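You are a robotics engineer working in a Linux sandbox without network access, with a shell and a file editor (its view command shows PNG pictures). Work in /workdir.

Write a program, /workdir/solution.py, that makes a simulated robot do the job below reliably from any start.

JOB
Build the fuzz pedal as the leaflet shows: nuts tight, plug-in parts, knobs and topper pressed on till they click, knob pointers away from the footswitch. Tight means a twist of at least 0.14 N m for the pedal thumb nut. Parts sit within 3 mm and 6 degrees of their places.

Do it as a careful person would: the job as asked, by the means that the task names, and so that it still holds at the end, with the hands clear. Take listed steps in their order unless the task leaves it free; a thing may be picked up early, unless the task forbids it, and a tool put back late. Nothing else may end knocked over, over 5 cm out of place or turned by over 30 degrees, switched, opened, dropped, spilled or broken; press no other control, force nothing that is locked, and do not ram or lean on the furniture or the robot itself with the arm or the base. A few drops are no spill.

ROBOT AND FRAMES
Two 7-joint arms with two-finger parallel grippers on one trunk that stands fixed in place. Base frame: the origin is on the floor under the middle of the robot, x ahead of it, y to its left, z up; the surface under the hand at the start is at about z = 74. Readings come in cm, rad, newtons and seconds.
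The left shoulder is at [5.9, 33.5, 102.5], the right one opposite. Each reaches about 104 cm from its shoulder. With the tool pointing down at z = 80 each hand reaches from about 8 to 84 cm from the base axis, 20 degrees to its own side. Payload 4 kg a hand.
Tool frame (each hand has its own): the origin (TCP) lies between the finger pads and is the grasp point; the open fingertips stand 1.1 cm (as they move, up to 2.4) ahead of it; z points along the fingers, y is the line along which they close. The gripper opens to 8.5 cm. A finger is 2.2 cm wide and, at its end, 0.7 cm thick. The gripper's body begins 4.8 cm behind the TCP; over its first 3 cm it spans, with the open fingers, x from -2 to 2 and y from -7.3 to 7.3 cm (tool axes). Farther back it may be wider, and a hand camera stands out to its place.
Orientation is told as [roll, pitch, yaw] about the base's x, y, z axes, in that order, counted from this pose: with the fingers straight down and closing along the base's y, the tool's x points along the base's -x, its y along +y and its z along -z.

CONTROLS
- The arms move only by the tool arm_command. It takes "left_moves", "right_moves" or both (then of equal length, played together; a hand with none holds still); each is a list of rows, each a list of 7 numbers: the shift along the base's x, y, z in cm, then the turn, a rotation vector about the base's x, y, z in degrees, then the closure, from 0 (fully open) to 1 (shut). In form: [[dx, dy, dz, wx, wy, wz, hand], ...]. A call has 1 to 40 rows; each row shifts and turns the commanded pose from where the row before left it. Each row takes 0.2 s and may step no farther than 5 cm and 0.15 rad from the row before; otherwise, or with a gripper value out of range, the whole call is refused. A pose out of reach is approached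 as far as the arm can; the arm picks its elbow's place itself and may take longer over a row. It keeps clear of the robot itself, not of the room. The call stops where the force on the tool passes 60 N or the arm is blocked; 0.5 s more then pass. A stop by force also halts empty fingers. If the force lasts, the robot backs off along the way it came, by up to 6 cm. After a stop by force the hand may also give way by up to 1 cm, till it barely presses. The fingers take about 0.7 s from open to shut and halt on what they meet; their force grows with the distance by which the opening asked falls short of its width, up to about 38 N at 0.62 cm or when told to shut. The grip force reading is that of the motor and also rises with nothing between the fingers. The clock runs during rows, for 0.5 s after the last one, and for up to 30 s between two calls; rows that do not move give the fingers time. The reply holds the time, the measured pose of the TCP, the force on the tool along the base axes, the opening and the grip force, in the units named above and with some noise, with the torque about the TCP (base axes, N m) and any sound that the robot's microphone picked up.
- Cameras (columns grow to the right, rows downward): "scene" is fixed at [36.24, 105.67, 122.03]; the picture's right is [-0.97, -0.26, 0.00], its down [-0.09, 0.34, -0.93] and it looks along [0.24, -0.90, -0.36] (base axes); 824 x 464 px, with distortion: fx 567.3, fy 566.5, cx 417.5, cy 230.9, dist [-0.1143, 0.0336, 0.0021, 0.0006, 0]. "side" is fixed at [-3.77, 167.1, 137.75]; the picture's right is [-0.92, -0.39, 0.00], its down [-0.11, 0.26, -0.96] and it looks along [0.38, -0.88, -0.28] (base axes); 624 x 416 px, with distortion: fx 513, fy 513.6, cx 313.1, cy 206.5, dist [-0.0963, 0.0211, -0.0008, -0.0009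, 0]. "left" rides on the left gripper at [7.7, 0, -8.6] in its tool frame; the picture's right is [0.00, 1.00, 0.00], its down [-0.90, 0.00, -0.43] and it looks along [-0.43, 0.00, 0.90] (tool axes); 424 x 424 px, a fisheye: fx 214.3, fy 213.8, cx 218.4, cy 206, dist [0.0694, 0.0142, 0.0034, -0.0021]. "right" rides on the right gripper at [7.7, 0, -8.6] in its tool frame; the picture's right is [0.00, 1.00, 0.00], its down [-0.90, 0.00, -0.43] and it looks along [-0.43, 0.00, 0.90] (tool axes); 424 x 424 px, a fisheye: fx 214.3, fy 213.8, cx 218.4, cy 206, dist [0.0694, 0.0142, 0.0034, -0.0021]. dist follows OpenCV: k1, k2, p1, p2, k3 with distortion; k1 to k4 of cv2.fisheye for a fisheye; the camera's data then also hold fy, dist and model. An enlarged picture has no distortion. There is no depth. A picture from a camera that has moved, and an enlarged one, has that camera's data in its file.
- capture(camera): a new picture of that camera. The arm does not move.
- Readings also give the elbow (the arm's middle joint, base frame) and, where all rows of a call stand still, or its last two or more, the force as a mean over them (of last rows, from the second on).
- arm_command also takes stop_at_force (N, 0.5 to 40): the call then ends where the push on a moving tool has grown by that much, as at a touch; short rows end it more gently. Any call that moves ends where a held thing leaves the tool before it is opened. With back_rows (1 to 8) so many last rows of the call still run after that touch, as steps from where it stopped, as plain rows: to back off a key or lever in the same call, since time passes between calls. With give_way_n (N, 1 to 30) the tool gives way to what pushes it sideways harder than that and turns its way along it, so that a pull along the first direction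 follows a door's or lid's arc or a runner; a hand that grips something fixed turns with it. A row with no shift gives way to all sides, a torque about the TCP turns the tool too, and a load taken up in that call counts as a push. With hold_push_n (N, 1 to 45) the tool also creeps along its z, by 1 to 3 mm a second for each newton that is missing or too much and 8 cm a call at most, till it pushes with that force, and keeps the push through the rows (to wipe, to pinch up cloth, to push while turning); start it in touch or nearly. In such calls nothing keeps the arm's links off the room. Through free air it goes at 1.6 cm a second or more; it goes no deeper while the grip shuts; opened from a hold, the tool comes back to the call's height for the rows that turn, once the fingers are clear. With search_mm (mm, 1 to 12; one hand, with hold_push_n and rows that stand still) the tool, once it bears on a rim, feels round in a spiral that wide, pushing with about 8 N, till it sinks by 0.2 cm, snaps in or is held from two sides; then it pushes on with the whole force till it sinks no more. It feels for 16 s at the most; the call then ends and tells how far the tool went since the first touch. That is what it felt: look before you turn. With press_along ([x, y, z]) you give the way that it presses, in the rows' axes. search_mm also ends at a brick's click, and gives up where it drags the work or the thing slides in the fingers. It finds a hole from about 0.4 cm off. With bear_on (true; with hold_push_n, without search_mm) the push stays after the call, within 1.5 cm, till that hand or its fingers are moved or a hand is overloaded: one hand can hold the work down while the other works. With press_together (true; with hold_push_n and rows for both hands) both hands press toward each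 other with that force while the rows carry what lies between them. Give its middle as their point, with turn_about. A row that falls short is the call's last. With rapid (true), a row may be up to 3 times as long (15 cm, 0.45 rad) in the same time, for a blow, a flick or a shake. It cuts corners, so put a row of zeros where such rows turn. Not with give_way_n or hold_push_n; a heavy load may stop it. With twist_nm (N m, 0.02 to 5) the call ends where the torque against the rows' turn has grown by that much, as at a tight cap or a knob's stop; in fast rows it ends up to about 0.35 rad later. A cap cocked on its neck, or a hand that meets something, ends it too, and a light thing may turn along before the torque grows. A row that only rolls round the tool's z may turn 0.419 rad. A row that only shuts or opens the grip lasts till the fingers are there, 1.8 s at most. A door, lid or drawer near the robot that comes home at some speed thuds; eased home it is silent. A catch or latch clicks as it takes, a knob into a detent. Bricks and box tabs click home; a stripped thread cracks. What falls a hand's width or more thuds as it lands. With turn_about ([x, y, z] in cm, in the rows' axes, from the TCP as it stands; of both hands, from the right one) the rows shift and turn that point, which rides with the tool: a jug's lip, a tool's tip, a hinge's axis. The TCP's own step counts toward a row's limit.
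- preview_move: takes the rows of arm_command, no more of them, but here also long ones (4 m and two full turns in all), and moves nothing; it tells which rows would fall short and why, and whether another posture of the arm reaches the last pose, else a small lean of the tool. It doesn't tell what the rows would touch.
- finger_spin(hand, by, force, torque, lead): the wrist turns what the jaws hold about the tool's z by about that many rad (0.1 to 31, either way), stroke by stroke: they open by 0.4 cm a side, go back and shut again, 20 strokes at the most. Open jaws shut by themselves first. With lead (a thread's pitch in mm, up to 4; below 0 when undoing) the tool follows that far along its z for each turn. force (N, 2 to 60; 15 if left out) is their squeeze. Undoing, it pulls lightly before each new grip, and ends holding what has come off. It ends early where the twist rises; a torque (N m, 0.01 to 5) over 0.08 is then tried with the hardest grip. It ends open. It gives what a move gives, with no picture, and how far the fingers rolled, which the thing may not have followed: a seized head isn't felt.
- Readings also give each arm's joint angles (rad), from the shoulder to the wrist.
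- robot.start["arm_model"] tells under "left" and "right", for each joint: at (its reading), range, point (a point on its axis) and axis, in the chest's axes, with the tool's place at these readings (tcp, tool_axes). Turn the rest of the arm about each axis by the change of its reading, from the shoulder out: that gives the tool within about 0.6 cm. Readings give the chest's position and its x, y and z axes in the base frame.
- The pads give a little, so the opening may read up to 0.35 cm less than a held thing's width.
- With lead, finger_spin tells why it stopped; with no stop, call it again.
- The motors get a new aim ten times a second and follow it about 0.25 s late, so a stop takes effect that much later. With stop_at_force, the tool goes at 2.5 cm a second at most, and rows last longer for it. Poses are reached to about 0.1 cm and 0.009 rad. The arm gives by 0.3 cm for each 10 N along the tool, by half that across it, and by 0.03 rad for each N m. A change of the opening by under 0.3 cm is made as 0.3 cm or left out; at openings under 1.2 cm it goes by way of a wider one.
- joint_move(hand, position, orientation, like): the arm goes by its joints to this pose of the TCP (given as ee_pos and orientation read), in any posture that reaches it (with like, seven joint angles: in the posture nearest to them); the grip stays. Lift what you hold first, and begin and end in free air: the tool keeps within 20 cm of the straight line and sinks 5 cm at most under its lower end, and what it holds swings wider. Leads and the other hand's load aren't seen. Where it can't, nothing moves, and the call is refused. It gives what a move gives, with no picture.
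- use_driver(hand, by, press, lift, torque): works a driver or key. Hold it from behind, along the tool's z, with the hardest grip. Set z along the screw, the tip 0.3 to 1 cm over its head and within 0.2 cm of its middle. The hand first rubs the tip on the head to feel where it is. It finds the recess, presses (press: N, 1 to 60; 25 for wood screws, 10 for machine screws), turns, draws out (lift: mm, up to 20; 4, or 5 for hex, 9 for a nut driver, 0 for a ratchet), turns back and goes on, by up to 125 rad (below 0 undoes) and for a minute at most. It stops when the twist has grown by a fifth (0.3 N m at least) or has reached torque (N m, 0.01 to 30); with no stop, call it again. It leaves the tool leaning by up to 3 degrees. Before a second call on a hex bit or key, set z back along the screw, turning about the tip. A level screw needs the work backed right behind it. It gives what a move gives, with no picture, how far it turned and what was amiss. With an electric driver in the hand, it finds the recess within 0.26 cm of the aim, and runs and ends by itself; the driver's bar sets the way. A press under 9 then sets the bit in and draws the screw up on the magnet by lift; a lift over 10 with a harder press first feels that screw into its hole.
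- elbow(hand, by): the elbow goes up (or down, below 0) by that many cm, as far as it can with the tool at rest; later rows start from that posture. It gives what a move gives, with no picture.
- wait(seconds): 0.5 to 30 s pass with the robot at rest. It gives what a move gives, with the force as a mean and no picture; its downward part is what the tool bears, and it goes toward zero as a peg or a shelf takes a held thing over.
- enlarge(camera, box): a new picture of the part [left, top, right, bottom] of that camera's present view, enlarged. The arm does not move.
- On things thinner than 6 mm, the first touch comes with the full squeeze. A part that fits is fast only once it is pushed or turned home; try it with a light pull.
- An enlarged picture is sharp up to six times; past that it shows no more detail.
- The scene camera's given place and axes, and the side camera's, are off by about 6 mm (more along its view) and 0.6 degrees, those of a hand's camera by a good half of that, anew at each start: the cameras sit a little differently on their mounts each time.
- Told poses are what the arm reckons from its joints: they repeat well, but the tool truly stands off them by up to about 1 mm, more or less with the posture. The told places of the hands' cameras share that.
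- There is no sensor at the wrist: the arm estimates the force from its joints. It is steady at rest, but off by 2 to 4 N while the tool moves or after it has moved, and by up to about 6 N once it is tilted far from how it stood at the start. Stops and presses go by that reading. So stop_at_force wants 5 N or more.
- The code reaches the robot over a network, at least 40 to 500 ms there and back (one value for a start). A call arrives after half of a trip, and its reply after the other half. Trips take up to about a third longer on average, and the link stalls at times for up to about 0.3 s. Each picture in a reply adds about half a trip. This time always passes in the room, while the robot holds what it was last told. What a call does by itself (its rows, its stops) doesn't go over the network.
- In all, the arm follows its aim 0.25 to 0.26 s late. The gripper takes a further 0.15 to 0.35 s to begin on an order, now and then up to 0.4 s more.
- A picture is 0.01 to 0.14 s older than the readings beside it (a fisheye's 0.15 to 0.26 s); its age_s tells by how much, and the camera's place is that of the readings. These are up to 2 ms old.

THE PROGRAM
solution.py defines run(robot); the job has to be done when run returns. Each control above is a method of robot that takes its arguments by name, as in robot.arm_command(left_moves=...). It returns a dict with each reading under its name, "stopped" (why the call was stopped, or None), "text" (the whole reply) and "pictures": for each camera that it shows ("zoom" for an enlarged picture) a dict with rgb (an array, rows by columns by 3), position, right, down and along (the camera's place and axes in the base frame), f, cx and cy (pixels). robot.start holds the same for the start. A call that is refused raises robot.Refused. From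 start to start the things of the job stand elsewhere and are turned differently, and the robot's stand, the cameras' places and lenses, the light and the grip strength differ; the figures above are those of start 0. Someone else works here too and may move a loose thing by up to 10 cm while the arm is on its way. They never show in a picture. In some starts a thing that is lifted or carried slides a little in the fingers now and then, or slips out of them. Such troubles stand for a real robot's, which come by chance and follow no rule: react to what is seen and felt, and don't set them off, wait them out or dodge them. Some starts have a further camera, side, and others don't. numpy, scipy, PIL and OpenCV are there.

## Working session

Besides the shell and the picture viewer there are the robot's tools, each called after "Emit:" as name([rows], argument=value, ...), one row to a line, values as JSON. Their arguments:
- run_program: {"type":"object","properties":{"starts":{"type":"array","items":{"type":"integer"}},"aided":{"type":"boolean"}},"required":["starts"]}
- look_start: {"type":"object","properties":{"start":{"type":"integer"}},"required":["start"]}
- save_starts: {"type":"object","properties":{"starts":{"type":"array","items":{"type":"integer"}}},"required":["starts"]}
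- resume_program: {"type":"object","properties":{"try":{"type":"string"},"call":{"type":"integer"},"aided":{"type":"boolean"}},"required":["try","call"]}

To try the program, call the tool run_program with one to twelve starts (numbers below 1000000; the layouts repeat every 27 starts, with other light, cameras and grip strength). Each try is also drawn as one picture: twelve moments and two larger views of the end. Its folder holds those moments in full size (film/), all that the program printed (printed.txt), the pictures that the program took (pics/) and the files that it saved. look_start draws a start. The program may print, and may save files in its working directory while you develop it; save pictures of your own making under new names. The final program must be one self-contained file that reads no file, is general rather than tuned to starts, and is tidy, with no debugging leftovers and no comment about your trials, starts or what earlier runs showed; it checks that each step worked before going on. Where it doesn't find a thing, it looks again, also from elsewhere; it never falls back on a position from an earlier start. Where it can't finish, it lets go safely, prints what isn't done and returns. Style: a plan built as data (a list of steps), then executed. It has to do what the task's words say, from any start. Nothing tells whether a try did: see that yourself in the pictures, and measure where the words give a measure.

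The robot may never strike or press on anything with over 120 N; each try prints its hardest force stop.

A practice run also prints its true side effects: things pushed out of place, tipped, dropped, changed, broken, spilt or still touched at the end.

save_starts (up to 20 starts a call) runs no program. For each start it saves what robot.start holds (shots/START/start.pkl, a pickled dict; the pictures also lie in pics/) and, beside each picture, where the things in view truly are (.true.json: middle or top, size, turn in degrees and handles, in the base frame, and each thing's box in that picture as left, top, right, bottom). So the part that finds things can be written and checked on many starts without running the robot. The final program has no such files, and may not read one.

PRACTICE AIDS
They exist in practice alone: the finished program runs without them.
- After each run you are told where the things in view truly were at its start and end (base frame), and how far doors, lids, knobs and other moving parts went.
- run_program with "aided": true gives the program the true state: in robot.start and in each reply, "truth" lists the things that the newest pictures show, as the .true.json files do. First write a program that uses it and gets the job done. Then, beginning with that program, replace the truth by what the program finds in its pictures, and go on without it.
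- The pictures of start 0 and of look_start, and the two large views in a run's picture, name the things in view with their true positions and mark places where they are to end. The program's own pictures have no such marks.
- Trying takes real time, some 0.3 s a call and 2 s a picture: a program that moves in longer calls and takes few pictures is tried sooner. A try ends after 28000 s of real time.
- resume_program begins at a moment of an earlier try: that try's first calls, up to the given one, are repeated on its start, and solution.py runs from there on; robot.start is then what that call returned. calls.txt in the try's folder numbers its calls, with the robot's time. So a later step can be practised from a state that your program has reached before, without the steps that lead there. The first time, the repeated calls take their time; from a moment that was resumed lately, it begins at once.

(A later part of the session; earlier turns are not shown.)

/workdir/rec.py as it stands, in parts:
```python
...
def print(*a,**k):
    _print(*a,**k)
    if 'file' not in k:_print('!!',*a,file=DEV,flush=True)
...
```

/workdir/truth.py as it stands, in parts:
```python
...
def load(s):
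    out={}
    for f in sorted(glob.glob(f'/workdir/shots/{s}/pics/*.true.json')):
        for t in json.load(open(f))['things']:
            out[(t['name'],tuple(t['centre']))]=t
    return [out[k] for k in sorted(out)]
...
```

```bash
cd /workdir && grep -h "^INSPECT" runs/028_start*/dev.txt | cut -c1-200
```

```text
INSPECT module d [-0.02  0.05 -0.02] r [-0.8  1.8 -0.3] lean 2.0 truth [('clipping module', 0, 90.0)] pedal yaw 0.2
INSPECT transistor d [-0.03 -0.03 -0.04] r [ 0.5 -0.7 -0. ] lean 0.8 truth [('germanium transistor', 1, 88.0)] pedal yaw -0.0
INSPECT transistor d [ 0.02 -0.02  0.06] r [ 0.3  0.7 -0. ] lean 0.8 truth [('germanium transistor', 1, 164.0)] pedal yaw 0.2
INSPECT battery d [ 0.15  0.05 -0.05] r [-0.4 -0.6 -0.2] lean 0.7 truth [('block battery', 0, -90.0)] pedal yaw 0.2
INSPECT topper d [0.04 0.07 0.02] r [ 2.3  1.3 -0. ] lean 2.6 truth [] pedal yaw 0.4
INSPECT black knob d [ 0.03  0.08 -0.16] r [-1.4 -0.4 -0.2] lean 1.5 truth [] pedal yaw 0.2
INSPECT teal knob d [ 0.06  0.04 -0.08] r [ 1.   0.2 -0.8] lean 1.0 truth [] pedal yaw 0.4
INSPECT red knob d [ 0.03  0.1  -0.18] r [-0.7 -0.4 -0. ] lean 0.8 truth [] pedal yaw 0.5
INSPECT module d [ 0.   -0.02  0.  ] r [0.2 0.7 0.3] lean 0.8 truth [('clipping module', 0, 90.0)] pedal yaw -0.1
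INSPECT transistor d [ 0.06 -0.09  0.04] r [3.1 1.6 0. ] lean 3.5 truth [('germanium transistor', 3, 89.0)] pedal yaw -0.2
INSPECT transistor d [ 0.01 -0.03 -0.01] r [ 0.5  0.6 -0. ] lean 0.7 truth [('germanium transistor', 1, 89.0)] pedal yaw -0.1
INSPECT transistor d [-0.04 -0.04  0.05] r [ 1.2 -1.3  0. ] lean 1.7 truth [('germanium transistor', 1, -103.0)] pedal yaw -0.1
INSPECT battery d [ 0.09  0.08 -0.06] r [ 0.2 -1.7 -0.1] lean 1.8 truth [('block battery', 0, -90.0)] pedal yaw -0.1
INSPECT topper d [-0.04 -0.    0.04] r [ 1.2  1.8 -0. ] lean 2.1 truth [] pedal yaw 0.4
INSPECT black knob d [ 0.02  0.01 -0.2 ] r [0.9 0.7 0.2] lean 1.1 truth [] pedal yaw 0.4
INSPECT teal knob d [-0.07  0.01 -0.14] r [-0.1 -0.7  0.8] lean 0.7 truth [] pedal yaw 0.4
INSPECT red knob d [ 0.03  0.03 -0.17] r [  1.2  -1.  -11.2] lean 1.5 truth [] pedal yaw 0.4
INSPECT red knob d [ 0.03 -0.   -0.17] r [ 1.3 -1.3 -4. ] lean 1.9 truth [] pedal yaw 0.4
INSPECT module d [0.02 0.04 0.06] r [0.1 4.1 0.2] lean 4.1 truth [('clipping module', 2, 90.0)] pedal yaw -0.2
INSPECT module d [0.03 0.04 0.01] r [-0.5  1.   0.4] lean 1.1 truth [('clipping module', 1, 90.0)] pedal yaw -0.2
INSPECT transistor d [-0.02 -0.01 -0.08] r [ 0.6 -0.9 -0. ] lean 1.1 truth [('germanium transistor', 0, 105.0)] pedal yaw -0.2
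INSPECT transistor d [ 0.06 -0.04  0.03] r [ 1.3  0.5 -0. ] lean 1.4 truth [('germanium transistor', 1, 148.0)] pedal yaw -0.2
INSPECT battery d [ 0.09  0.08 -0.01] r [-0.9  2.2 -0.1] lean 2.4 truth [('block battery', 0, 90.0)] pedal yaw -0.2
INSPECT topper d [-0.03  0.01  0.07] r [ 0.1 -1.2 -0. ] lean 1.2 truth [] pedal yaw 0.6
INSPECT black knob d [-0.   -0.07 -0.08] r [-1.5  1.8  0.8] lean 2.3 truth [] pedal yaw 0.7
INSPECT teal knob d [-0.03 -0.06 -0.15] r [ 0.2 -0.3 -5. ] lean 0.4 truth [] pedal yaw 0.7
INSPECT teal knob d [-0.04 -0.04 -0.14] r [ 1.2 -0.5 -0.5] lean 1.3 truth [] pedal yaw 0.7
INSPECT red knob d [-0.03 -0.06 -0.11] r [-0.1 -0.2 -0. ] lean 0.2 truth [] pedal yaw 0.6
INSPECT module d [-0.02  0.03  0.01] r [-0.3 -1.7  0.2] lean 1.7 truth [('clipping module', 1, 96.0)] pedal yaw 6.1
INSPECT transistor d [0.01 0.02 0.02] r [-0.5  0.3  0. ] lean 0.6 truth [('germanium transistor', 1, -168.0)] pedal yaw 6.2
INSPECT transistor d [0.05 0.02 0.03] r [-0.5  2.6  0. ] lean 2.7 truth [('germanium transistor', 1, -80.0)] pedal yaw 6.3
INSPECT battery d [ 0.13  0.02 -0.04] r [-0.3 -0.8  0.1] lean 0.9 truth [('block battery', 0, -84.0)] pedal yaw 6.2
INSPECT topper d [0.06 0.01 0.03] r [-1.   0.2  0. ] lean 1.0 truth [] pedal yaw 5.5
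INSPECT black knob d [ 0.06  0.03 -0.16] r [ 2.   0.1 -0.1] lean 2.0 truth [] pedal yaw 5.6
INSPECT teal knob d [ 0.07  0.07 -0.13] r [ 0.6 -0.1 -0.3] lean 0.7 truth [] pedal yaw 5.6
INSPECT red knob d [ 0.06 -0.01 -0.15] r [ 0.2 -0.2  0.5] lean 0.3 truth [] pedal yaw 5.6
INSPECT module d [0.   0.   0.01] r [0.5 0.2 0.1] lean 0.5 truth [('clipping module', 0, 90.0)] pedal yaw -0.0
INSPECT transistor d [-0.03 -0.01  0.01] r [ 0.1 -0.4 -0. ] lean 0.4 truth [('germanium transistor', 0, 85.0)] pedal yaw -0.2
INSPECT transistor d [0.02 0.05 0.04] r [-1.4  0.4  0. ] lean 1.5 truth [('germanium transistor', 2, -137.0)] pedal yaw 0.2
INSPECT battery d [ 0.1   0.04 -0.01] r [-0.5 -1.   0.3] lean 1.1 truth [('block battery', 0, -90.0)] pedal yaw 0.1
INSPECT topper d [-0.   -0.01  0.05] r [2.2 0.9 0. ] lean 2.3 truth [] pedal yaw 0.4
INSPECT black knob d [-0.03 -0.01 -0.23] r [ 0.7 -0.2  0.4] lean 0.7 truth [] pedal yaw 0.3
INSPECT module d [ 0.01  0.05 -0.  ] r [-0.4  2.8  0.2] lean 2.9 truth [('clipping module', 0, 90.0)] pedal yaw 0.2
INSPECT transistor d [-0.01  0.03 -0.07] r [-1.6  1.8  0. ] lean 2.4 truth [('germanium transistor', 1, 120.0)] pedal yaw 0.3
INSPECT transistor d [-0.01  0.   -0.02] r [-0.3 -0.2  0. ] lean 0.3 truth [('germanium transistor', 1, -135.0)] pedal yaw 0.2
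INSPECT battery d [0.12 0.08 0.04] r [-0.1 -2.1 -0. ] lean 2.1 truth [('block battery', 0, -90.0)] pedal yaw 0.3
INSPECT topper d [ 0.02 -0.01  0.07] r [ 0.4 -1.4  0. ] lean 1.4 truth [] pedal yaw -0.0
INSPECT black knob d [-0.    0.   -0.13] r [0.7 1.2 0.1] lean 1.4 truth [] pedal yaw -0.2
INSPECT teal knob d [-0.01 -0.   -0.08] r [-0.5  0.8  0.1] lean 0.9 truth [] pedal yaw -0.1
INSPECT module d [-0.   -0.06 -0.06] r [ 0.4 -0.3  0.3] lean 0.5 truth [('clipping module', 0, 90.0)] pedal yaw -0.0
INSPECT transistor d [-0.04  0.01  0.05] r [-0. -1.  0.] lean 1.0 truth [('germanium transistor', 0, 179.0)] pedal yaw 0.1
INSPECT transistor d [ 0.07 -0.06  0.02] r [2. 3. 0.] lean 3.6 truth [('germanium transistor', 4, 57.0)] pedal yaw 0.2
INSPECT transistor d [-0.   -0.    0.09] r [ 0.1  0.  -0. ] lean 0.1 truth [('germanium transistor', 1, 57.0)] pedal yaw -0.1
INSPECT battery d [ 0.02  0.06 -0.04] r [-0.2  1.4 -0.3] lean 1.4 truth [('block battery', 0, 90.0)] pedal yaw -0.1
INSPECT topper d [-0.41  0.    0.02] r [ 2.1  3.  -0. ] lean 3.7 truth [] pedal yaw 0.1
INSPECT topper d [0.05 0.   0.07] r [-0.5  0.1 -0. ] lean 0.5 truth [] pedal yaw 0.2
INSPECT black knob d [-0.02  0.05 -0.06] r [-0.3  0.2  0.2] lean 0.3 truth [] pedal yaw 0.2
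INSPECT teal knob d [-0.01  0.07 -0.11] r [ 0.1 -0.2 -0.5] lean 0.2 truth [] pedal yaw 0.1
INSPECT red knob d [ 0.02  0.08 -0.09] r [0.3 0.2 1.5] lean 0.3 truth [] pedal yaw 0.2
INSPECT module d [0.   0.   0.01] r [-0.7 -0.1  0.1] lean 0.7 truth [('clipping module', 0, 90.0)] pedal yaw 0.1
INSPECT transistor d [ 0.01 -0.04  0.07] r [1.9 0.6 0. ] lean 2.0 truth [('germanium transistor', 2, 87.0)] pedal yaw 0.2
INSPECT transistor d [-0.01 -0.02  0.05] r [-0.2 -0.7 -0. ] lean 0.8 truth [('germanium transistor', 0, 180.0)] pedal yaw 0.0
INSPECT battery d [0.08 0.09 0.02] r [ 0.1 -1.6  0.1] lean 1.6 truth [('block battery', 0, 90.0)] pedal yaw 0.1
INSPECT topper d [-0.02  0.02  0.02] r [ 1.2 -0.2  0. ] lean 1.3 truth [] pedal yaw 0.5
INSPECT black knob d [-0.04  0.03 -0.14] r [ 2.  -0.9 -0.1] lean 2.2 truth [] pedal yaw 0.4
INSPECT teal knob d [-0.03  0.01 -0.14] r [ 0.5  1.3 -0.4] lean 1.4 truth [] pedal yaw 0.5
INSPECT red knob d [-0.04  0.06 -0.16] r [0.6 0.7 0. ] lean 0.9 truth [] pedal yaw 0.4
INSPECT module d [-0.   -0.03  0.08] r [ 0.5 -1.1 -0.1] lean 1.2 truth [('clipping module', 1, 90.0)] pedal yaw -0.1
INSPECT transistor d [-0.01  0.02 -0.03] r [-1.3  0.   0. ] lean 1.3 truth [('germanium transistor', 2, 88.0)] pedal yaw -0.4
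INSPECT transistor d [0.   0.02 0.02] r [-0.6  1.9 -0. ] lean 2.0 truth [('germanium transistor', 0, -179.0)] pedal yaw 0.0
INSPECT battery d [ 0.06  0.06 -0.06] r [ 0.3  1.1 -0.1] lean 1.1 truth [('block battery', 0, 90.0)] pedal yaw -0.1
INSPECT topper d [-0.02  0.01  0.04] r [-0.3 -0.6 -0. ] lean 0.6 truth [] pedal yaw 0.8
INSPECT black knob d [-0.03 -0.08 -0.2 ] r [2.8 0.2 0.3] lean 2.8 truth [] pedal yaw 0.5
INSPECT teal knob d [-0.   -0.08 -0.19] r [-0.  -0.1 -0.3] lean 0.1 truth [] pedal yaw 0.7
INSPECT red knob d [-0.   -0.06 -0.19] r [-0.6 -0.2 -0. ] lean 0.6 truth [] pedal yaw 0.7
```

```bash
cd /workdir && ls -l --time-style=full-iso runs/028_start*/dev.txt runs/028_start*/film.png | awk '{print $6,$7,$9}'; for s in 0 1 5 20 26; do grep STATE runs/028_start$s/dev.txt | tail -1; done; uptime
```

```text
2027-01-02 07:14:45.431198216 runs/028_start0/dev.txt
1970-01-01 00:00:00.000000000 runs/028_start0/film.png
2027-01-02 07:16:22.219201754 runs/028_start1/dev.txt
1970-01-01 00:00:00.000000000 runs/028_start1/film.png
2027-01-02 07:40:21.419254355 runs/028_start15/dev.txt
1970-01-01 00:00:00.000000000 runs/028_start15/film.png
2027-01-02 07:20:59.515211889 runs/028_start20/dev.txt
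1970-01-01 00:00:00.000000000 runs/028_start20/film.png
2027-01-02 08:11:20.687322310 runs/028_start21/dev.txt
1970-01-01 00:00:00.000000000 runs/028_start21/film.png
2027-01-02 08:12:06.703413842 runs/028_start24/dev.txt
1970-01-01 00:00:00.000000000 runs/028_start24/film.png
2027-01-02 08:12:00.591323769 runs/028_start25/dev.txt
1970-01-01 00:00:00.000000000 runs/028_start25/film.png
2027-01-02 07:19:09.287207860 runs/028_start26/dev.txt
1970-01-01 00:00:00.000000000 runs/028_start26/film.png
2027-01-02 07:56:00.199288667 runs/028_start3/dev.txt
1970-01-01 00:00:00.000000000 runs/028_start3/film.png
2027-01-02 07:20:31.711210873 runs/028_start5/dev.txt
1970-01-01 00:00:00.000000000 runs/028_start5/film.png
STATE 30 call 851 real 5574 cpu 278
STATE 30 call 823 real 5671 cpu 239
STATE 30 call 888 real 5945 cpu 277
STATE 30 call 872 real 5973 cpu 286
STATE 30 call 931 real 5866 cpu 331
 21:29:36 up 1 day,  3:45,  0 users,  load average: 0.00, 0.00, 0.00
```

```bash
cd /workdir && sed -n 893,985p runs/028_start25/dev.txt | cut -c1-260; echo; sed -n 758,780p runs/028_start21/dev.txt | cut -c1-300
```

```text
== step 28 press the red knob
PICK red knob [ 76.041 -54.883  75.071] t90 r c0.7 -64/15>45/15 (-0.45,0.60) w2.12 -> [59.    22.    76.321] t90
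  806 t2460 cross_to<travel r [ 76.06 -54.85  80.94] F [1.  0.3 1.3] w 2.99  
  807 fit confirm red knob 0.46 n124 d [ 0.022 -0.01  -0.   ] r [-0.  -0.  -0.1] at [ 76.063 -54.893  75.071]
  808 t2463 steady<take_hold r [ 76.09 -54.87  79.21] F [0.2 0.5 2. ] w 2.99  
  809 t2465 descend<take_hold r [ 76.06 -54.88  76.94] F [0.8 1.3 1.5] w 2.99  
  810 t2466 set_opening<take_hold r [ 76.08 -54.86  76.95] F [0.9 1.2 1.6] w 2.04  
  811 t2468 pick_up<_rpick r [ 76.03 -54.89  79.57] F [ 0.4 -0.3  0.5] w 2.04  
  812 t2474 cross_to<travel r [58.96 22.02 82.24] F [-1.4  1.6  0.6] w 2.04  
  813 fit look_at_load red knob 0.32 n87 d [ 0.001 -0.001 -0.   ] r [ 0.  0. -0.] at [-0.469 -0.001  1.818]
  813 fit look_at_load red knob 0.43 n88 d [ 0.017 -0.01   0.146] r [ 0.  0. -0.] at [-0.453 -0.01   1.965]
  813 fit look_at_load red knob 0.46 n86 d [-0.001  0.016  0.12 ] r [-0.  -3.2  0.1] at [-0.472  0.016  1.939]
  813 fit look_at_load red knob 0.29 n88 d [-0.04  -0.006 -0.018] r [ 0.  -0.  -0.1] at [-0.151 -0.006  1.442]
  813 pointer look_at_load -156.6
  814 t2478 set_down<fetch r [59.06 21.6  79.6 ] F [-0.7  1.7 -0.9] w 2.04  right hand out of reach, approached as far as the arm can: row 13 (row 13: joint 4 at its end (1 is at the shoulder); short by 0.4 cm and 0.105 rad)
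!! Trying to press the red knob: the right arm cannot follow.
  815 t2486 cross_to<travel r [ 65.7  -10.47  90.89] F [-1.2  4.5 -5.2] w 2.04  the right forearm leant on something, up to 69 N hardest press of base, trunk or arm so far: 67 N stopped in row 34 (right hand): the arm was blocked (forearm on something outside)
  816 t2488 set_opening<let_go r [ 65.74 -10.4   90.75] F [-0.8  2.4  0.1] w 2.86  the right forearm leant on something, up to 33 N hardest press of base, trunk or arm so far: 67 N
  817 t2489 let_go<free_hands r [63.96 -9.28 91.87] F [0.1 2.1 0.8] w 2.79  the right forearm leant on something, up to 6 N hardest press of base, trunk or arm so far: 67 N
  818 t2494 cross_to<travel r [55.13 -6.03 91.35] F [ 1.1 -0.3  0.3] w 2.86  hardest press of base, trunk or arm so far: 67 N
  820 t2496 cross_to<travel r [ 59.99 -17.87  91.37] F [0.3 1.6 0.1] w 2.86  hardest press of base, trunk or arm so far: 67 N
  822 t2499 cross_to<travel r [65.82 -8.5  91.31] F [ 0.2  0.5 -0.2] w 2.86  hardest press of base, trunk or arm so far: 67 N
  819 rec [65.1 -8.8]  0.0s
  824 t2503 cross_to<travel r [ 45.64 -45.21 100.27] F [0.3 0.5 0.2] w 2.86  hardest press of base, trunk or arm so far: 67 N
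  825 t2506 cross_to<travel l [51.93 41.06 97.49] F [-3.   0.8  1.9] w 1.6  hardest press of base, trunk or arm so far: 67 N
  827 t2509 cross_to<travel l [72.85 41.29 97.49] F [-2.2  0.5  1.3] w 1.6  hardest press of base, trunk or arm so far: 67 N
  829 t2513 cross_to<travel l [72.85 21.77 97.54] F [-2.2 -0.2  1.6] w 1.6  hardest press of base, trunk or arm so far: 67 N
  831 t2516 cross_to<travel l [51.91 22.2  97.51] F [-2.5  0.   0.7] w 1.6  hardest press of base, trunk or arm so far: 67 N
  833 t2520 cross_to<travel l [52.57  2.75 97.48] F [-3.7  1.3  2. ] w 1.6  hardest press of base, trunk or arm so far: 67 N
  835 t2524 cross_to<travel l [73.21  2.16 97.47] F [-2.3  0.5  1.8] w 1.6  hardest press of base, trunk or arm so far: 67 N
  837 t2529 cross_to<travel l [ 45.92  45.47 100.4 ] F [-2.6  0.7  0.7] w 1.6  hardest press of base, trunk or arm so far: 67 N
  838 t2532 cross_to<travel r [ 51.81 -41.24  96.94] F [ 0.1  0.7 -0.5] w 2.86  hardest press of base, trunk or arm so far: 67 N
  840 t2535 cross_to<travel r [ 72.78 -41.46  96.92] F [1.4 0.7 0.5] w 2.86  hardest press of base, trunk or arm so far: 67 N
  842 t2539 cross_to<travel r [ 72.77 -21.95  96.99] F [ 0.3 -0.1 -0.6] w 2.86  hardest press of base, trunk or arm so far: 67 N
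  844 t2542 cross_to<travel r [ 51.94 -22.32  96.94] F [0.6 0.9 1. ] w 2.86  hardest press of base, trunk or arm so far: 67 N
  846 t2547 cross_to<travel r [63.51 -7.46 96.74] F [ 0.  -0.5 -0.6] w 2.86  hardest press of base, trunk or arm so far: 67 N
  848 t2550 cross_to<travel r [ 67.96 -21.62  96.74] F [0.5 0.9 0. ] w 2.86  hardest press of base, trunk or arm so far: 67 N
  850 t2552 cross_to<travel r [ 73.31 -12.16  96.77] F [ 0.4  0.4 -0.4] w 2.86  hardest press of base, trunk or arm so far: 67 N
  852 t2568 cross_to<travel r [ 62.16 -11.13  91.61] F [0.1 0.5 0.6] w 2.86  hardest press of base, trunk or arm so far: 67 N
  854 t2571 cross_to<travel r [ 65.61 -23.61  91.64] F [ 0.2  1.5 -0.1] w 2.86  hardest press of base, trunk or arm so far: 67 N
  856 t2573 cross_to<travel r [ 72.52 -14.99  91.59] F [ 1.4  0.5 -0.1] w 2.86  hardest press of base, trunk or arm so far: 67 N
  853 rec [ 71.8 -15.1] red knob 0.82 t88; spacer 0.39 t71; 4.3s
STOCK call 857 lacking []
STATE S857 call 857 real 5734 cpu 322
PICK red knob [ 71.189 -14.246  81.499] t90 r c3.3 -26/5>-45/5 (0.90,0.75) w1.78 -> [ 59.    -41.     76.321] t90
  858 t2591 cross_to<travel r [ 70.17 -13.82  86.87] F [ 0.5 -0.2 -0.3] w 2.45  hardest press of base, trunk or arm so far: 67 N
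  859 fit confirm red knob 0.62 n76 d [-0.018 -0.034 -0.   ] r [ 0.  -0.   0.4] at [ 71.171 -14.28   81.499]
  860 t2594 steady<take_hold r [ 70.21 -13.85  85.09] F [0.4 1.3 1. ] w 2.45  hardest press of base, trunk or arm so far: 67 N
  861 t2596 steady<take_hold r [ 70.24 -13.84  85.26] F [0.9 0.4 0.4] w 2.45  hardest press of base, trunk or arm so far: 67 N
  862 t2598 descend<take_hold r [ 70.17 -13.8   83.05] F [-0.3  0.9  0.7] w 2.45  hardest press of base, trunk or arm so far: 67 N
  863 t2599 set_opening<take_hold r [ 70.18 -13.81  83.09] F [-0.3  0.8  0.9] w 1.8  hardest press of base, trunk or arm so far: 67 N
  864 t2600 pick_up<_rpick r [ 70.2  -13.78  85.54] F [-0.1  1.  -1. ] w 1.8  hardest press of base, trunk or arm so far: 67 N
  865 t2604 cross_to<travel r [ 58.13 -40.22  81.67] F [-0.7  0.6  0.7] w 1.8  hardest press of base, trunk or arm so far: 67 N
  866 fit look_at_load red knob 0.52 n71 d [ 0.062 -0.003  0.044] r [-0.  0. -0.] at [ 1.005 -0.013  1.731]
  866 fit look_at_load red knob 0.63 n70 d [0.016 0.008 0.112] r [-0. -0.  0.] at [ 0.959 -0.002  1.799]
  866 fit look_at_load red knob 0.63 n70 d [0.015 0.008 0.113] r [-0. -0.  0.] at [ 0.958 -0.002  1.799]
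  866 pointer look_at_load None
  867 t2606 set_down<fetch r [ 58.17 -40.22  79.31] F [-0.1  0.1  0.7] w 1.8  hardest press of base, trunk or arm so far: 67 N
  868 t2608 descend<set_down r [ 58.16 -40.18  77.73] F [-0.3  0.1  4.3] w 1.8  hardest press of base, trunk or arm so far: 67 N
  869 t2609 set_opening<let_go r [ 58.17 -40.18  77.6 ] F [0.6 0.  1.7] w 2.52  hardest press of base, trunk or arm so far: 67 N
  870 t2610 let_go<set_down r [ 58.18 -40.19  80.09] F [ 0.   0.7 -0.8] w 2.52  hardest press of base, trunk or arm so far: 67 N
  871 t2614 cross_to<travel r [ 51.8  -33.72  85.93] F [0.9 1.2 0.4] w 2.52  hardest press of base, trunk or arm so far: 67 N
  873 t2618 cross_to<travel r [ 49.92 -46.13  85.99] F [0.1 0.1 0.3] w 2.52  hardest press of base, trunk or arm so far: 67 N
  875 t2621 cross_to<travel r [ 59.69 -41.19  85.94] F [0.5 0.  1.2] w 2.52  hardest press of base, trunk or arm so far: 67 N
  872 rec [ 59. -41.] red knob 0.83 t88; 1.7s
PICK red knob [ 58.913 -40.977  75.871] t90 r c5.0 45/-35>15/55 (0.00,0.00) w2.12 -> [59.    22.    76.141] t0
  877 t2639 cross_to<travel r [ 59.85 -39.96  81.61] F [-0.8  1.3  1.6] w 3.13  hardest press of base, trunk or arm so far: 67 N
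  879 t2641 confirm<pick_up r [ 59.83 -39.98  87.61] F [-0.1  0.5  1.1] w 3.13  hardest press of base, trunk or arm so far: 67 N
  880 fit confirm red knob 0.60 n250 d [-0.074 -0.045  0.018] r [ 0.  -0.  -0.8] at [ 58.839 -41.022  75.889]
  881 t2645 steady<take_hold r [ 59.8  -40.02  79.79] F [-0.6  0.9  3.3] w 3.13  hardest press of base, trunk or arm so far: 67 N
  882 t2647 steady<take_hold r [ 59.85 -40.14  80.05] F [-0.3  1.   3. ] w 3.13  hardest press of base, trunk or arm so far: 67 N
  883 t2649 descend<take_hold r [ 59.8  -40.13  77.81] F [-0.3  0.5  2. ] w 3.13  hardest press of base, trunk or arm so far: 67 N
  884 t2650 set_opening<take_hold r [ 59.8  -40.11  77.83] F [-0.3  0.5  2. ] w 2.01  hardest press of base, trunk or arm so far: 67 N
  885 t2652 pick_up<_rpick r [ 59.82 -40.08  80.31] F [-1.3  0.9  2. ] w 2.01  hardest press of base, trunk or arm so far: 67 N
  886 t2657 cross_to<travel r [57.02 21.51 81.2 ] F [0.2 1.8 0.2] w 2.01  hardest press of base, trunk or arm so far: 67 N
  887 fit look_at_load red knob 0.61 n80 d [-0.01  -0.001 -0.006] r [-0.  0. -0.] at [ 0.002 -0.001  2.344]
  887 fit look_at_load red knob 0.77 n82 d [-0.085 -0.006  0.072] r [-0.  0. -0.] at [-0.073 -0.006  2.422]
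  887 fit look_at_load red knob 0.80 n82 d [-0.085 -0.003  0.075] r [-0.2  0.2 -0.2] at [-0.073 -0.003  2.425]
  887 pointer look_at_load 113.2
  888 t2661 set_down<fetch r [57.85 22.27 80.33] F [2.1 1.6 0.9] w 2.01  right hand out of reach, approached as far as the arm can: row 9 (row 9: joint 4 at its end (1 is at the shoulder); short by 0.3 cm and 0.087 rad) hardest press of base, trunk or arm so f
!! Trying to press the red knob: the right arm cannot follow.
  889 t2669 cross_to<travel r [ 58.67 -35.27  88.43] F [2.1 2.3 4.4] w 2.01  the right wrist leant on something, up to 38 N hardest press of base, trunk or arm so far: 67 N stopped in row 33 (right hand): the arm was blocked; the commanded pose is now the meas
  890 t2670 set_opening<let_go r [ 58.74 -35.2   88.43] F [1.9 1.8 4.3] w 2.72  the right wrist leant on something, up to 11 N heard: thud hardest press of base, trunk or arm so far: 67 N
  891 t2672 let_go<free_hands r [ 60.55 -36.69  89.22] F [1.2 1.8 4.4] w 2.72  the right wrist leant on something, up to 7 N heard: thud hardest press of base, trunk or arm so far: 67 N
  892 t2676 cross_to<travel r [ 51.39 -30.78  86.12] F [0.1 0.9 0.6] w 2.72  hardest press of base, trunk or arm so far: 67 N
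  894 t2680 cross_to<travel r [ 50.38 -43.33  86.06] F [0.9 0.9 2. ] w 2.72  hardest press of base, trunk or arm so far: 67 N
  896 t2683 cross_to<travel r [ 59.84 -37.8   86.04] F [1.8 0.5 0.2] w 2.72  hardest press of base, trunk or arm so far: 67 N
  893 rec [ 59.  -37.6]  0.0s
  898 t2686 cross_to<travel r [ 45.62 -45.37 100.34] F [1.2 0.6 0.1] w 2.72  hardest press of base, trunk or arm so far: 67 N
  899 t2688 cross_to<travel l [51.74 41.1  97.56] F [-1.8  1.3  0.8] w 1.6  hardest press of base, trunk or arm so far: 67 N
  901 t2692 cross_to<travel l [72.75 41.3  97.55] F [-3.   0.9  0.4] w 1.6  hardest press of base, trunk or arm so far: 67 N
  903 t2696 cross_to<travel l [72.73 21.8  97.54] F [-3.4  1.6  2. ] w 1.6  hardest press of base, trunk or arm so far: 67 N
  905 t2699 cross_to<travel l [51.8  22.18 97.55] F [-1.9  0.7  2.4] w 1.6  hardest press of base, trunk or arm so far: 67 N

== step 26 press the teal knob
PICK teal knob [ 59.252 -40.294  75.073] t90 r c3.1 -76/-35>22/55 (-0.15,0.30) w2.12 -> [59.    23.    76.143] t0
  675 t2077 cross_to<travel l [ 46.09  45.43 100.39] F [ 0.3  1.3 -1.9] w 3.76  
  676 t2082 cross_to<travel r [ 59.55 -41.52  80.25] F [3.4 3.4 2. ] w 3.0  
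  678 t2084 confirm<pick_up r [ 59.55 -41.48  86.27] F [2.8 0.2 2.8] w 3.0  
  679 fit confirm teal knob 0.66 n249 d [-0.019  0.055 -0.059] r [0.  0.  0.2] at [ 59.234 -40.24   75.015]
  680 t2087 steady<take_hold r [ 59.59 -41.5   78.91] F [1.2 2.2 0.9] w 3.0  
  681 t2089 descend<take_hold r [ 59.63 -41.48  76.63] F [4.3 1.2 1.5] w 3.0  
  682 t2090 set_opening<take_hold r [ 59.63 -41.48  76.64] F [4.4 1.3 1.8] w 2.0  
  683 t2092 pick_up<_rpick r [ 59.6  -41.53  79.17] F [2.1 2.2 1.1] w 2.0  
  684 t2099 cross_to<travel r [57.6  22.46 81.41] F [ 1.6  0.3 -0.7] w 2.0  
  685 t2101 unwind<travel r [57.61 22.47 88.03] F [1.1 0.6 1.3] w 2.0  
  686 t2105 unwind<travel r [ 45.92 -45.25 100.5 ] F [-1.5  2.4  1. ] w 2.0  
!! Trying to press the teal knob: joint_move was refused: it found no way there; nothing moved.
  687 t2109 cross_to<travel r [ 59.72 -41.36  80.76] F [2.6 1.7 0.9] w 2.0  
  688 t2111 unwind<travel r [ 59.77 -41.36  87.97] F [ 3.2  3.1 -0.4] w 2.0  
  689 t2114 unwind<travel r [ 45.98 -45.35 100.48] F [2.6 3.6 0.2] w 2.0  
  690 t2116 set_opening<let_go r [ 45.98 -45.35 100.48] F [1.8 2.5 0.7] w 2.72  heard: thud, thud, thud, thud
  691 t2117 let_go<free_hands r [ 45.95 -45.31 102.97] F [0.2 1.  1.7] w 2.72  
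  692 t2118 cross_to<travel r [ 45.98 -45.29 100.48] F [2.  1.2 1.1] w 2.72  
  693 t2119 unwind<travel r [ 45.96 -45.31 100.4 ] F [1.6 1.6 0.3] w 2.72  
  694 t2120 unwind<travel r [ 45.96 -45.31 100.4 ] F [1.5 1.6 0.3] w 2.72  
  695 t2131 unwind<travel r [ 45.87 -45.5  100.48] F [2.2 2.6 2.3] w 2.72  
```

```bash
cd /workdir && cat > t55.py <<'EOF'
import pickle,sys,numpy as np,glob
np.set_printoptions(precision=2,suppress=True,linewidth=200)
def log(d):
    f=open(f'runs/{d}/log.pkl','rb')
    while 1:
        try:yield pickle.load(f)
        except Exception:return
if __name__=='__main__':
  if len(sys.argv)>3:
    for n,name,k,r in log(sys.argv[1]):
        if int(sys.argv[2])<=n<=int(sys.argv[3]) and name!='enlarge':
            h=k.get('hand') or ('left' if 'left_moves' in k else 'right')
            print(n,name,h[0],len(k.get(h+'_moves',[])),np.array(r[h+'_ee_pos']),np.array(r[h+'_orientation']),np.array(r[h+'_joint angles']),np.array(r[h+'_elbow']))
  else:
    for d in sorted(glob.glob('runs/028*')):
        d=d[5:];J={'left':[],'right':[]}
        for n,name,k,r in log(d):
            if name=='joint_move':print(d,n,'joint_move')
            for h in J:
                if h+'_joint angles' in r:J[h].append(r[h+'_joint angles'])
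        for h in J:print(d,h[0],np.min(J[h],0),np.max(J[h],0))
EOF
python3 t55.py 028_start21 675 696; python3 t55.py
```

```text
675 arm_command l 13 [ 46.09  45.43 100.39] [-0.    0.17  3.14] [-0.27  0.19  0.09  1.8  -0.09  0.99  0.4 ] [ 13.78  35.71 143.8 ]
676 arm_command r 19 [ 59.55 -41.52  80.25] [-0.   -0.6   1.83] [-0.27  1.08  0.35  1.08 -0.73  1.52 -0.58] [ 41.8  -43.29 122.  ]
678 arm_command r 6 [ 59.55 -41.48  86.27] [-0.   -0.6   1.83] [-0.27  1.    0.35  1.05 -0.71  1.62 -0.64] [ 40.12 -42.89 125.01]
680 arm_command r 10 [ 59.59 -41.5   78.91] [ 0.   -0.61  1.82] [-0.27  1.11  0.35  1.07 -0.74  1.52 -0.57] [ 42.3 -43.5 121. ]
681 arm_command r 5 [ 59.63 -41.48  76.63] [ 0.   -0.61  1.82] [-0.27  1.15  0.35  1.07 -0.75  1.49 -0.56] [ 42.89 -43.79 119.6 ]
682 arm_command r 1 [ 59.63 -41.48  76.64] [ 0.   -0.61  1.82] [-0.27  1.15  0.35  1.07 -0.75  1.49 -0.56] [ 42.89 -43.79 119.6 ]
683 arm_command r 3 [ 59.6  -41.53  79.17] [ 0.01 -0.61  1.82] [-0.27  1.11  0.35  1.07 -0.74  1.52 -0.58] [ 42.19 -43.6  121.09]
684 arm_command r 33 [57.6  22.46 81.41] [-0.01  0.95 -2.77] [ 0.74  1.09 -0.5   1.5  -1.07 -0.86  0.93] [ 33.79  -8.39 122.3 ]
685 arm_command r 3 [57.61 22.47 88.03] [-0.01  0.95 -2.77] [ 0.73  0.96 -0.51  1.5  -1.22 -0.82  1.08] [ 32.01 -10.51 126.71]
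686 arm_command r 16 [ 45.92 -45.25 100.5 ] [0.   0.17 3.14] [-1.28  0.63 -1.51  1.77 -2.44 -1.2   2.77] [ 11.82 -56.49 136.91]
687 arm_command r 19 [ 59.72 -41.36  80.76] [ 0.01 -0.61  1.82] [-0.78  1.31 -1.06  1.03 -2.69 -1.43  1.84] [ 34.11 -62.19 113.99]
688 arm_command r 3 [ 59.77 -41.36  87.97] [ 0.01 -0.61  1.82] [-0.78  1.22 -1.11  0.98 -2.73 -1.55  1.8 ] [ 33.32 -61.19 117.6 ]
689 arm_command r 12 [ 45.98 -45.35 100.48] [-0.    0.17  3.14] [-1.27  0.73 -1.61  1.77 -2.33 -1.3   2.66] [ 13.   -59.7  134.21]
690 arm_command r 1 [ 45.98 -45.35 100.48] [0.   0.17 3.14] [-1.27  0.73 -1.61  1.77 -2.33 -1.3   2.66] [ 13.01 -59.7  134.28]
691 arm_command r 3 [ 45.95 -45.31 102.97] [0.   0.17 3.14] [-1.28  0.71 -1.65  1.71 -2.36 -1.36  2.68] [ 12.5 -59.1 134.9]
692 arm_command r 1 [ 45.98 -45.29 100.48] [0.   0.17 3.14] [-1.27  0.73 -1.62  1.77 -2.33 -1.31  2.65] [ 13.11 -59.81 134.2 ]
693 arm_command r 1 [ 45.96 -45.31 100.4 ] [0.   0.17 3.14] [-1.27  0.73 -1.62  1.77 -2.32 -1.3   2.65] [ 13.11 -59.81 134.2 ]
694 arm_command r 1 [ 45.96 -45.31 100.4 ] [0.   0.17 3.14] [-1.27  0.73 -1.62  1.77 -2.32 -1.3   2.65] [ 13.11 -59.81 134.2 ]
695 joint_move r 0 [ 45.87 -45.5  100.48] [ 0.    0.17 -3.14] [-0.38  0.19 -0.03  1.8  -0.06  0.99  0.38] [ 13.3 -36.5 143.8]
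696 arm_command r 1 [ 45.74 -45.48 100.46] [0.   0.17 3.14] [-0.38  0.19 -0.03  1.8  -0.06  0.99  0.37] [ 13.2  -36.39 143.79]
028_start0 l [-0.74  0.18 -0.79  0.47 -1.25  0.32 -1.82] [1.2  1.39 1.1  2.2  1.41 1.55 2.82]
028_start0 r [-1.06  0.18 -1.03  0.43 -0.87  0.04 -2.82] [1.58 1.62 1.45 2.29 1.66 1.62 2.47]
028_start1 l [-0.37  0.19 -0.43  0.51 -0.89  0.36 -1.42] [0.92 1.23 0.5  2.1  0.19 1.58 2.57]
028_start1 r [-0.95  0.18 -1.22  0.47 -0.64 -0.6  -2.86] [1.34 1.31 1.2  2.23 0.83 1.52 2.44]
028_start15 l [-0.3   0.18 -0.59  0.53 -1.05 -0.3  -1.45] [1.16 1.37 0.67 2.21 0.53 1.6  2.82]
028_start15 r [-1.26  0.19 -1.33  0.45 -0.49  0.08 -2.79] [1.33 1.45 0.54 2.25 2.1  1.58 2.57]
028_start20 l [-0.34  0.19 -0.57  0.35 -0.88  0.31 -2.07] [1.54 1.39 0.77 2.25 0.52 1.62 2.73]
028_start20 r [-1.27  0.18 -1.4   0.44 -1.47 -0.49 -3.08] [1.24 1.41 1.76 2.22 2.28 1.8  2.56]
028_start21 695 joint_move
028_start21 l [-0.63  0.18 -0.92  0.39 -0.68  0.35 -1.5 ] [1.04 1.29 0.69 2.21 1.2  1.54 2.88]
028_start21 r [-1.28  0.18 -1.65  0.43 -2.73 -1.55 -2.77] [1.03 1.43 0.65 2.14 1.47 1.62 2.77]
028_start24 l [-0.76  0.18 -0.63  0.41 -0.11  0.32 -1.  ] [0.62 1.32 0.22 2.25 0.36 1.38 2.63]
028_start24 r [-0.98  0.19 -0.84  0.39 -0.72 -0.15 -1.71] [1.08 1.29 0.62 2.29 1.46 1.65 2.53]
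028_start25 l [-0.61  0.18 -0.73  0.47 -1.25  0.38 -1.06] [0.46 1.23 0.08 2.12 0.38 1.35 2.48]
028_start25 r [-1.06  0.18 -1.55  0.04 -1.17 -0.58 -2.87] [1.54 1.72 1.08 2.22 0.76 1.72 2.49]
028_start26 l [-0.74  0.19 -0.81  0.49 -0.64 -0.1  -1.88] [1.51 1.25 0.95 2.18 1.41 1.57 2.75]
028_start26 r [-0.53  0.19 -0.67  0.41 -0.95  0.21 -2.85] [0.9  1.31 0.72 2.15 0.6  1.52 2.6 ]
028_start3 609 joint_move
028_start3 646 joint_move
028_start3 833 joint_move
028_start3 l [-0.34  0.19 -0.52  0.41 -0.75  0.33 -1.65] [0.91 1.25 0.64 2.16 0.51 1.58 2.82]
028_start3 r [-1.29  0.18 -1.53  0.46 -2.48 -1.22 -2.82] [1.49 1.27 0.96 2.27 1.24 1.55 2.78]
028_start5 793 joint_move
028_start5 l [-0.89  0.18 -1.31  0.45 -0.45 -0.13 -2.01] [1.73 1.36 1.02 2.14 1.32 1.96 2.76]
028_start5 r [-1.29  0.19 -1.51  0.33 -2.44 -1.2  -2.78] [1.06 1.43 0.55 2.24 0.62 1.76 2.77]
```

```bash
cd /workdir && for s in 15 3; do echo "#### $s"; awk '/^== step 20/{on=1} /^== step 21/{on=0} on' runs/028_start$s/dev.txt | grep "^PICK\|^!!\| rec " | head -24 | cut -c1-200; done
```

```text
#### 15
PICK thumb nut [51.978 19.748 75.026] t90 r c3.9 4/35>-90/-55 (0.30,0.15) w2.07 -> [ 59.5   -28.     75.841] t0
  592 rec [ 59.5 -28. ] thumb nut 0.88 t0; 1.6s
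PICK thumb nut [ 59.562 -27.975  75.691] t0 r c0.2 -105/0>-54/0 (0.00,0.60) w2.07 -> [ 59.5   -28.     75.841] t0
  611 rec [ 59.5 -28. ] thumb nut 0.94 t0; 1.7s
PICK thumb nut [ 59.666 -28.122  75.691] t0 r c0.2 -15/0>36/0 (0.00,0.60) w2.07 -> [ 59.5   -28.     75.841] t0
  630 rec [ 59.5 -28. ] thumb nut 0.91 t0; 1.8s
PICK thumb nut [ 59.606 -28.135  75.691] t0 r c0.2 90/0>-13/0 (0.00,0.60) w2.07 -> [ 59.5   -28.     75.841] t0
  649 rec [ 59.5 -28. ] thumb nut 0.94 t0; 1.9s
PICK thumb nut [ 59.531 -28.18   75.691] t0 r c0.2 60/0>60/0 (0.00,0.60) w2.07 -> [ 59.5   -28.     75.841] t0
  668 rec [ 59.5 -28. ] thumb nut 0.79 t0; 1.7s
!! Trying to screw the thumb nut: the thumb nut does not come to lie the right way.
PICK thumb nut [ 59.494 -28.177  75.691] t0 r c0.2 120/0>17/0 (0.00,0.60) w2.07 -> [ 59.5   -28.     75.841] t0
  687 rec [ 59.5 -28. ] thumb nut 0.90 t0; 1.8s
PICK thumb nut [ 59.486 -28.185  75.691] t0 r c0.2 60/0>-43/0 (0.00,0.60) w2.07 -> [ 59.5   -28.     75.841] t0
  706 rec [ 59.5 -28. ] thumb nut 0.94 t0; 1.8s
PICK thumb nut [ 59.477 -28.304  75.691] t0 r c0.2 -30/0>-62/0 (0.00,0.60) w2.07 -> [ 59.5   -28.     75.841] t0
  724 rec [ 59.5 -28. ] thumb nut 0.86 t0; 1.8s
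PICK thumb nut [ 59.525 -27.946  75.691] t0 r c0.2 -105/0>101/0 (0.00,0.60) w2.07 -> [ 59.5   -28.     75.841] t0
  743 rec [ 59.5 -28. ] thumb nut 0.92 t0; 1.8s
PICK thumb nut [ 59.56  -28.006  75.691] t0 r c0.2 -30/0>-103/0 (0.00,0.60) w2.07 -> [ 59.5   -28.     75.841] t0
  761 rec [ 59.5 -28. ] thumb nut 0.90 t0; 1.7s
!! Trying to screw the thumb nut: the thumb nut does not come to lie the right way.
PICK thumb nut [ 59.503 -28.038  75.691] t0 r c0.2 -45/0>-103/0 (0.00,0.60) w2.07 -> [ 59.5   -28.     75.841] t0
  780 rec [ 59.5 -28. ] thumb nut 0.88 t0; 1.8s
#### 3
PICK thumb nut [59.014 23.407 75.691] t0 l c0.2 -15/0>-124/0 (0.00,0.60) w2.07 -> [59.    23.5   75.841] t0
  748 rec [59.  23.5] thumb nut 0.80 t0; 1.8s
PICK thumb nut [58.816 23.399 75.691] t0 l c0.2 0/0>51/0 (0.00,0.60) w2.07 -> [59.    23.5   75.841] t0
!! Trying to screw the thumb nut: the left hand was stopped on its way: stopped in row 4 (left hand): the held thing left the tool; the commanded pose is now the measured one.
  764 rec [58.8 23.4]  0.0s
  792 rec [56.7 21.5] thumb nut 0.81 t179; 1.7s
PICK thumb nut [56.536 21.493 75.691] t180 r c6.9 60/55>67/-35 (-0.75,0.00) w2.07 -> [ 59.5   -33.5    76.265] t90
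  811 rec [ 59.5 -33.5] thumb nut 0.86 t90; 1.7s
PICK thumb nut [ 59.589 -33.455  76.126] t90 r c3.9 -111/-35>15/55 (-0.30,0.15) w2.07 -> [59.    23.5   75.841] t0
  835 rec [59.  23.5] thumb nut 0.86 t0; 1.8s
PICK thumb nut [58.951 23.754 75.691] t0 l c0.2 30/0>30/0 (0.00,0.60) w2.07 -> [59.    23.5   75.841] t0
  855 rec [59.  23.5] thumb nut 0.90 t0; 1.6s
PICK thumb nut [59.07  23.612 75.691] t0 l c0.2 15/0>-112/0 (0.00,0.60) w2.07 -> [59.    23.5   75.841] t0
  874 rec [59.  23.5] thumb nut 0.94 t0; 1.8s
PICK thumb nut [59.042 23.539 75.691] t0 l c0.2 -90/0>-39/0 (0.00,0.60) w2.07 -> [59.    23.5   75.841] t0
  892 rec [59.  23.5] thumb nut 0.92 t0; 1.7s
!! Trying to screw the thumb nut: the thumb nut does not come to lie the right way.
PICK thumb nut [59.048 23.537 75.691] t0 l c0.2 0/0>-114/0 (0.00,0.60) w2.07 -> [59.    23.5   75.841] t0
!! Trying to screw the thumb nut: the left hand was stopped on its way: stopped in row 16 (left hand): the held thing left the tool; the commanded pose is now the measured one.
  908 rec [59.  23.6] thumb nut 0.92 t0; 1.7s
PICK thumb nut [58.971 23.212 75.691] t0 l c0.2 0/0>-116/0 (0.00,0.60) w2.07 -> [59.    23.5   75.841] t0
  926 rec [59.  23.5] thumb nut 0.86 t0; 1.8s
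PICK thumb nut [58.938 23.387 75.691] t0 l c0.2 -15/0>88/0 (0.00,0.60) w2.07 -> [59.    23.5   75.841] t0
  945 rec [59.  23.5] thumb nut 0.94 t0; 1.9s
```

```bash
cd /workdir && awk '/^== step 5/{on=1} on' runs/028_start24/dev.txt | grep -v "cross_to<travel.*  $" | head -40 | cut -c1-260; grep -n "^== step\|^!!" runs/028_start24/dev.txt | cut -c1-200
```

```text
== step 5 lay the spacer
  638 rec [72.  33.6] transistor 0.67 t8; module 0.50 t121; 28.7s
  647 rec [ 78.8 -50.5] transistor 0.43 t8; spacer 0.39 t94; 6.2s
  653 rec [ 81.1 -54.3] spacer 0.40 t83; topper 0.37 t89; 4.5s
  659 rec [ 76.4 -50.6] transistor 0.42 t85; spacer 0.40 t98; 5.0s
  665 rec [ 83.4 -54.3] spacer 0.43 t82; transistor 0.43 t11; 13.9s
  672 rec [93.9 18.1] topper 0.58 t86; spacer 0.53 t83; 5.7s
  679 rec [ 78.2 -54.3] transistor 0.36 t147; topper 0.34 t87; 3.9s
  686 rec [70.8 29.7] transistor 0.41 t10; spacer 0.33 t93; 23.9s
  692 rec [70.9 27.2] transistor 0.43 t34; module 0.32 t107; 24.3s
  710 rec [56.6 60.4] topper 0.31 t107; transistor 0.29 t101; 3.9s
  716 rec [71.5 60.6] topper 0.37 t104; transistor 0.35 t104; 4.3s
  722 rec [72.9 63.9] topper 0.34 t88; transistor 0.25 t90; 5.4s
  728 rec [49.7 59.6] topper 0.33 t71; transistor 0.32 t4; 3.7s
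  735 rec [ 73.  -43.8] transistor 0.44 t29; topper 0.34 t92; 4.3s
  742 rec [64.9 60.5] topper 0.34 t82; transistor 0.33 t103; 5.3s
  748 rec [84.5 64.1] topper 0.27 t72; transistor 0.23 t20; 2.9s
  755 rec [ 80.1 -60.6] black knob 0.32 t106; topper 0.30 t71; 5.0s
  762 rec [83.8 60.4] transistor 0.31 t106; topper 0.30 t103; 3.0s
  768 rec [71.2 31.9] module 0.52 t96; transistor 0.45 t23; 26.1s
  774 rec [97.7  3.2] topper 0.50 t103; spacer 0.39 t91; 5.8s
  780 rec [68.6 68. ] topper 0.32 t91; black knob 0.29 t89; 5.3s
  786 rec [50.4 61.7] topper 0.36 t75; transistor 0.29 t14; 3.7s
  792 rec [65.4 66.5] topper 0.37 t92; black knob 0.30 t92; 5.0s
  799 rec [ 52.1 -74.1] topper 0.25 t106; transistor 0.21 t77; 3.9s
  806 rec [52.3 60.4] topper 0.31 t106; transistor 0.28 t82; 3.8s
STOCK call 810 lacking ['spacer']
STATE S810 call 810 real 3035 cpu 766
!! Trying to lay the spacer: no spacer is to be seen.
  835 rec [ 81.2 -54.3] spacer 0.42 t90; transistor 0.42 t88; 5.5s
  841 rec [ 78.7 -50.5] transistor 0.44 t7; spacer 0.40 t92; 5.3s
  847 rec [ 83.3 -54.3] spacer 0.42 t91; transistor 0.42 t13; 6.1s
  853 rec [ 76.5 -50.6] spacer 0.56 t90; transistor 0.39 t90; 4.5s
  860 rec [93.9 18.1] spacer 0.53 t88; topper 0.51 t94; 5.2s
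  866 rec [97.9  3.2] topper 0.34 t105; spacer 0.32 t100; 5.1s
  873 rec [ 78.2 -54.2] topper 0.36 t90; transistor 0.35 t148; 3.6s
  880 rec [71.2 31.2] transistor 0.48 t137; module 0.39 t128; 23.5s
  899 rec [ 73.  -43.8] transistor 0.44 t31; topper 0.34 t93; 4.3s
  906 rec [71.4 60.6] topper 0.37 t89; transistor 0.32 t104; 4.3s
  912 rec [73.1 60. ] transistor 0.33 t3; topper 0.33 t105; 4.1s
1:== step 0 get ready
13:== step 1 take stock
106:== step 2 lay the spacer
134:== step 3 lay the spacer
145:!! Trying to lay the spacer: the right hand was stopped on its way: stopped in row 11 (right hand): the held thing left the tool; the commanded pose is now the measured one.
312:== step 4 lay the spacer
467:== step 5 lay the spacer
600:!! Trying to lay the spacer: no spacer is to be seen.
745:!! Trying to lay the spacer: the spacer did not stay where it was set down.
907:!! Trying to lay the spacer: the fingers met something on their way to the spacer.
1063:!! Trying to lay the spacer: no spacer is to be seen.
1213:!! Trying to lay the spacer: no spacer is to be seen.
1361:!! Trying to lay the spacer: no spacer is to be seen.
1540:!! Trying to lay the spacer: the spacer does not go into its seat.
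1635:!! TIME CAP
```

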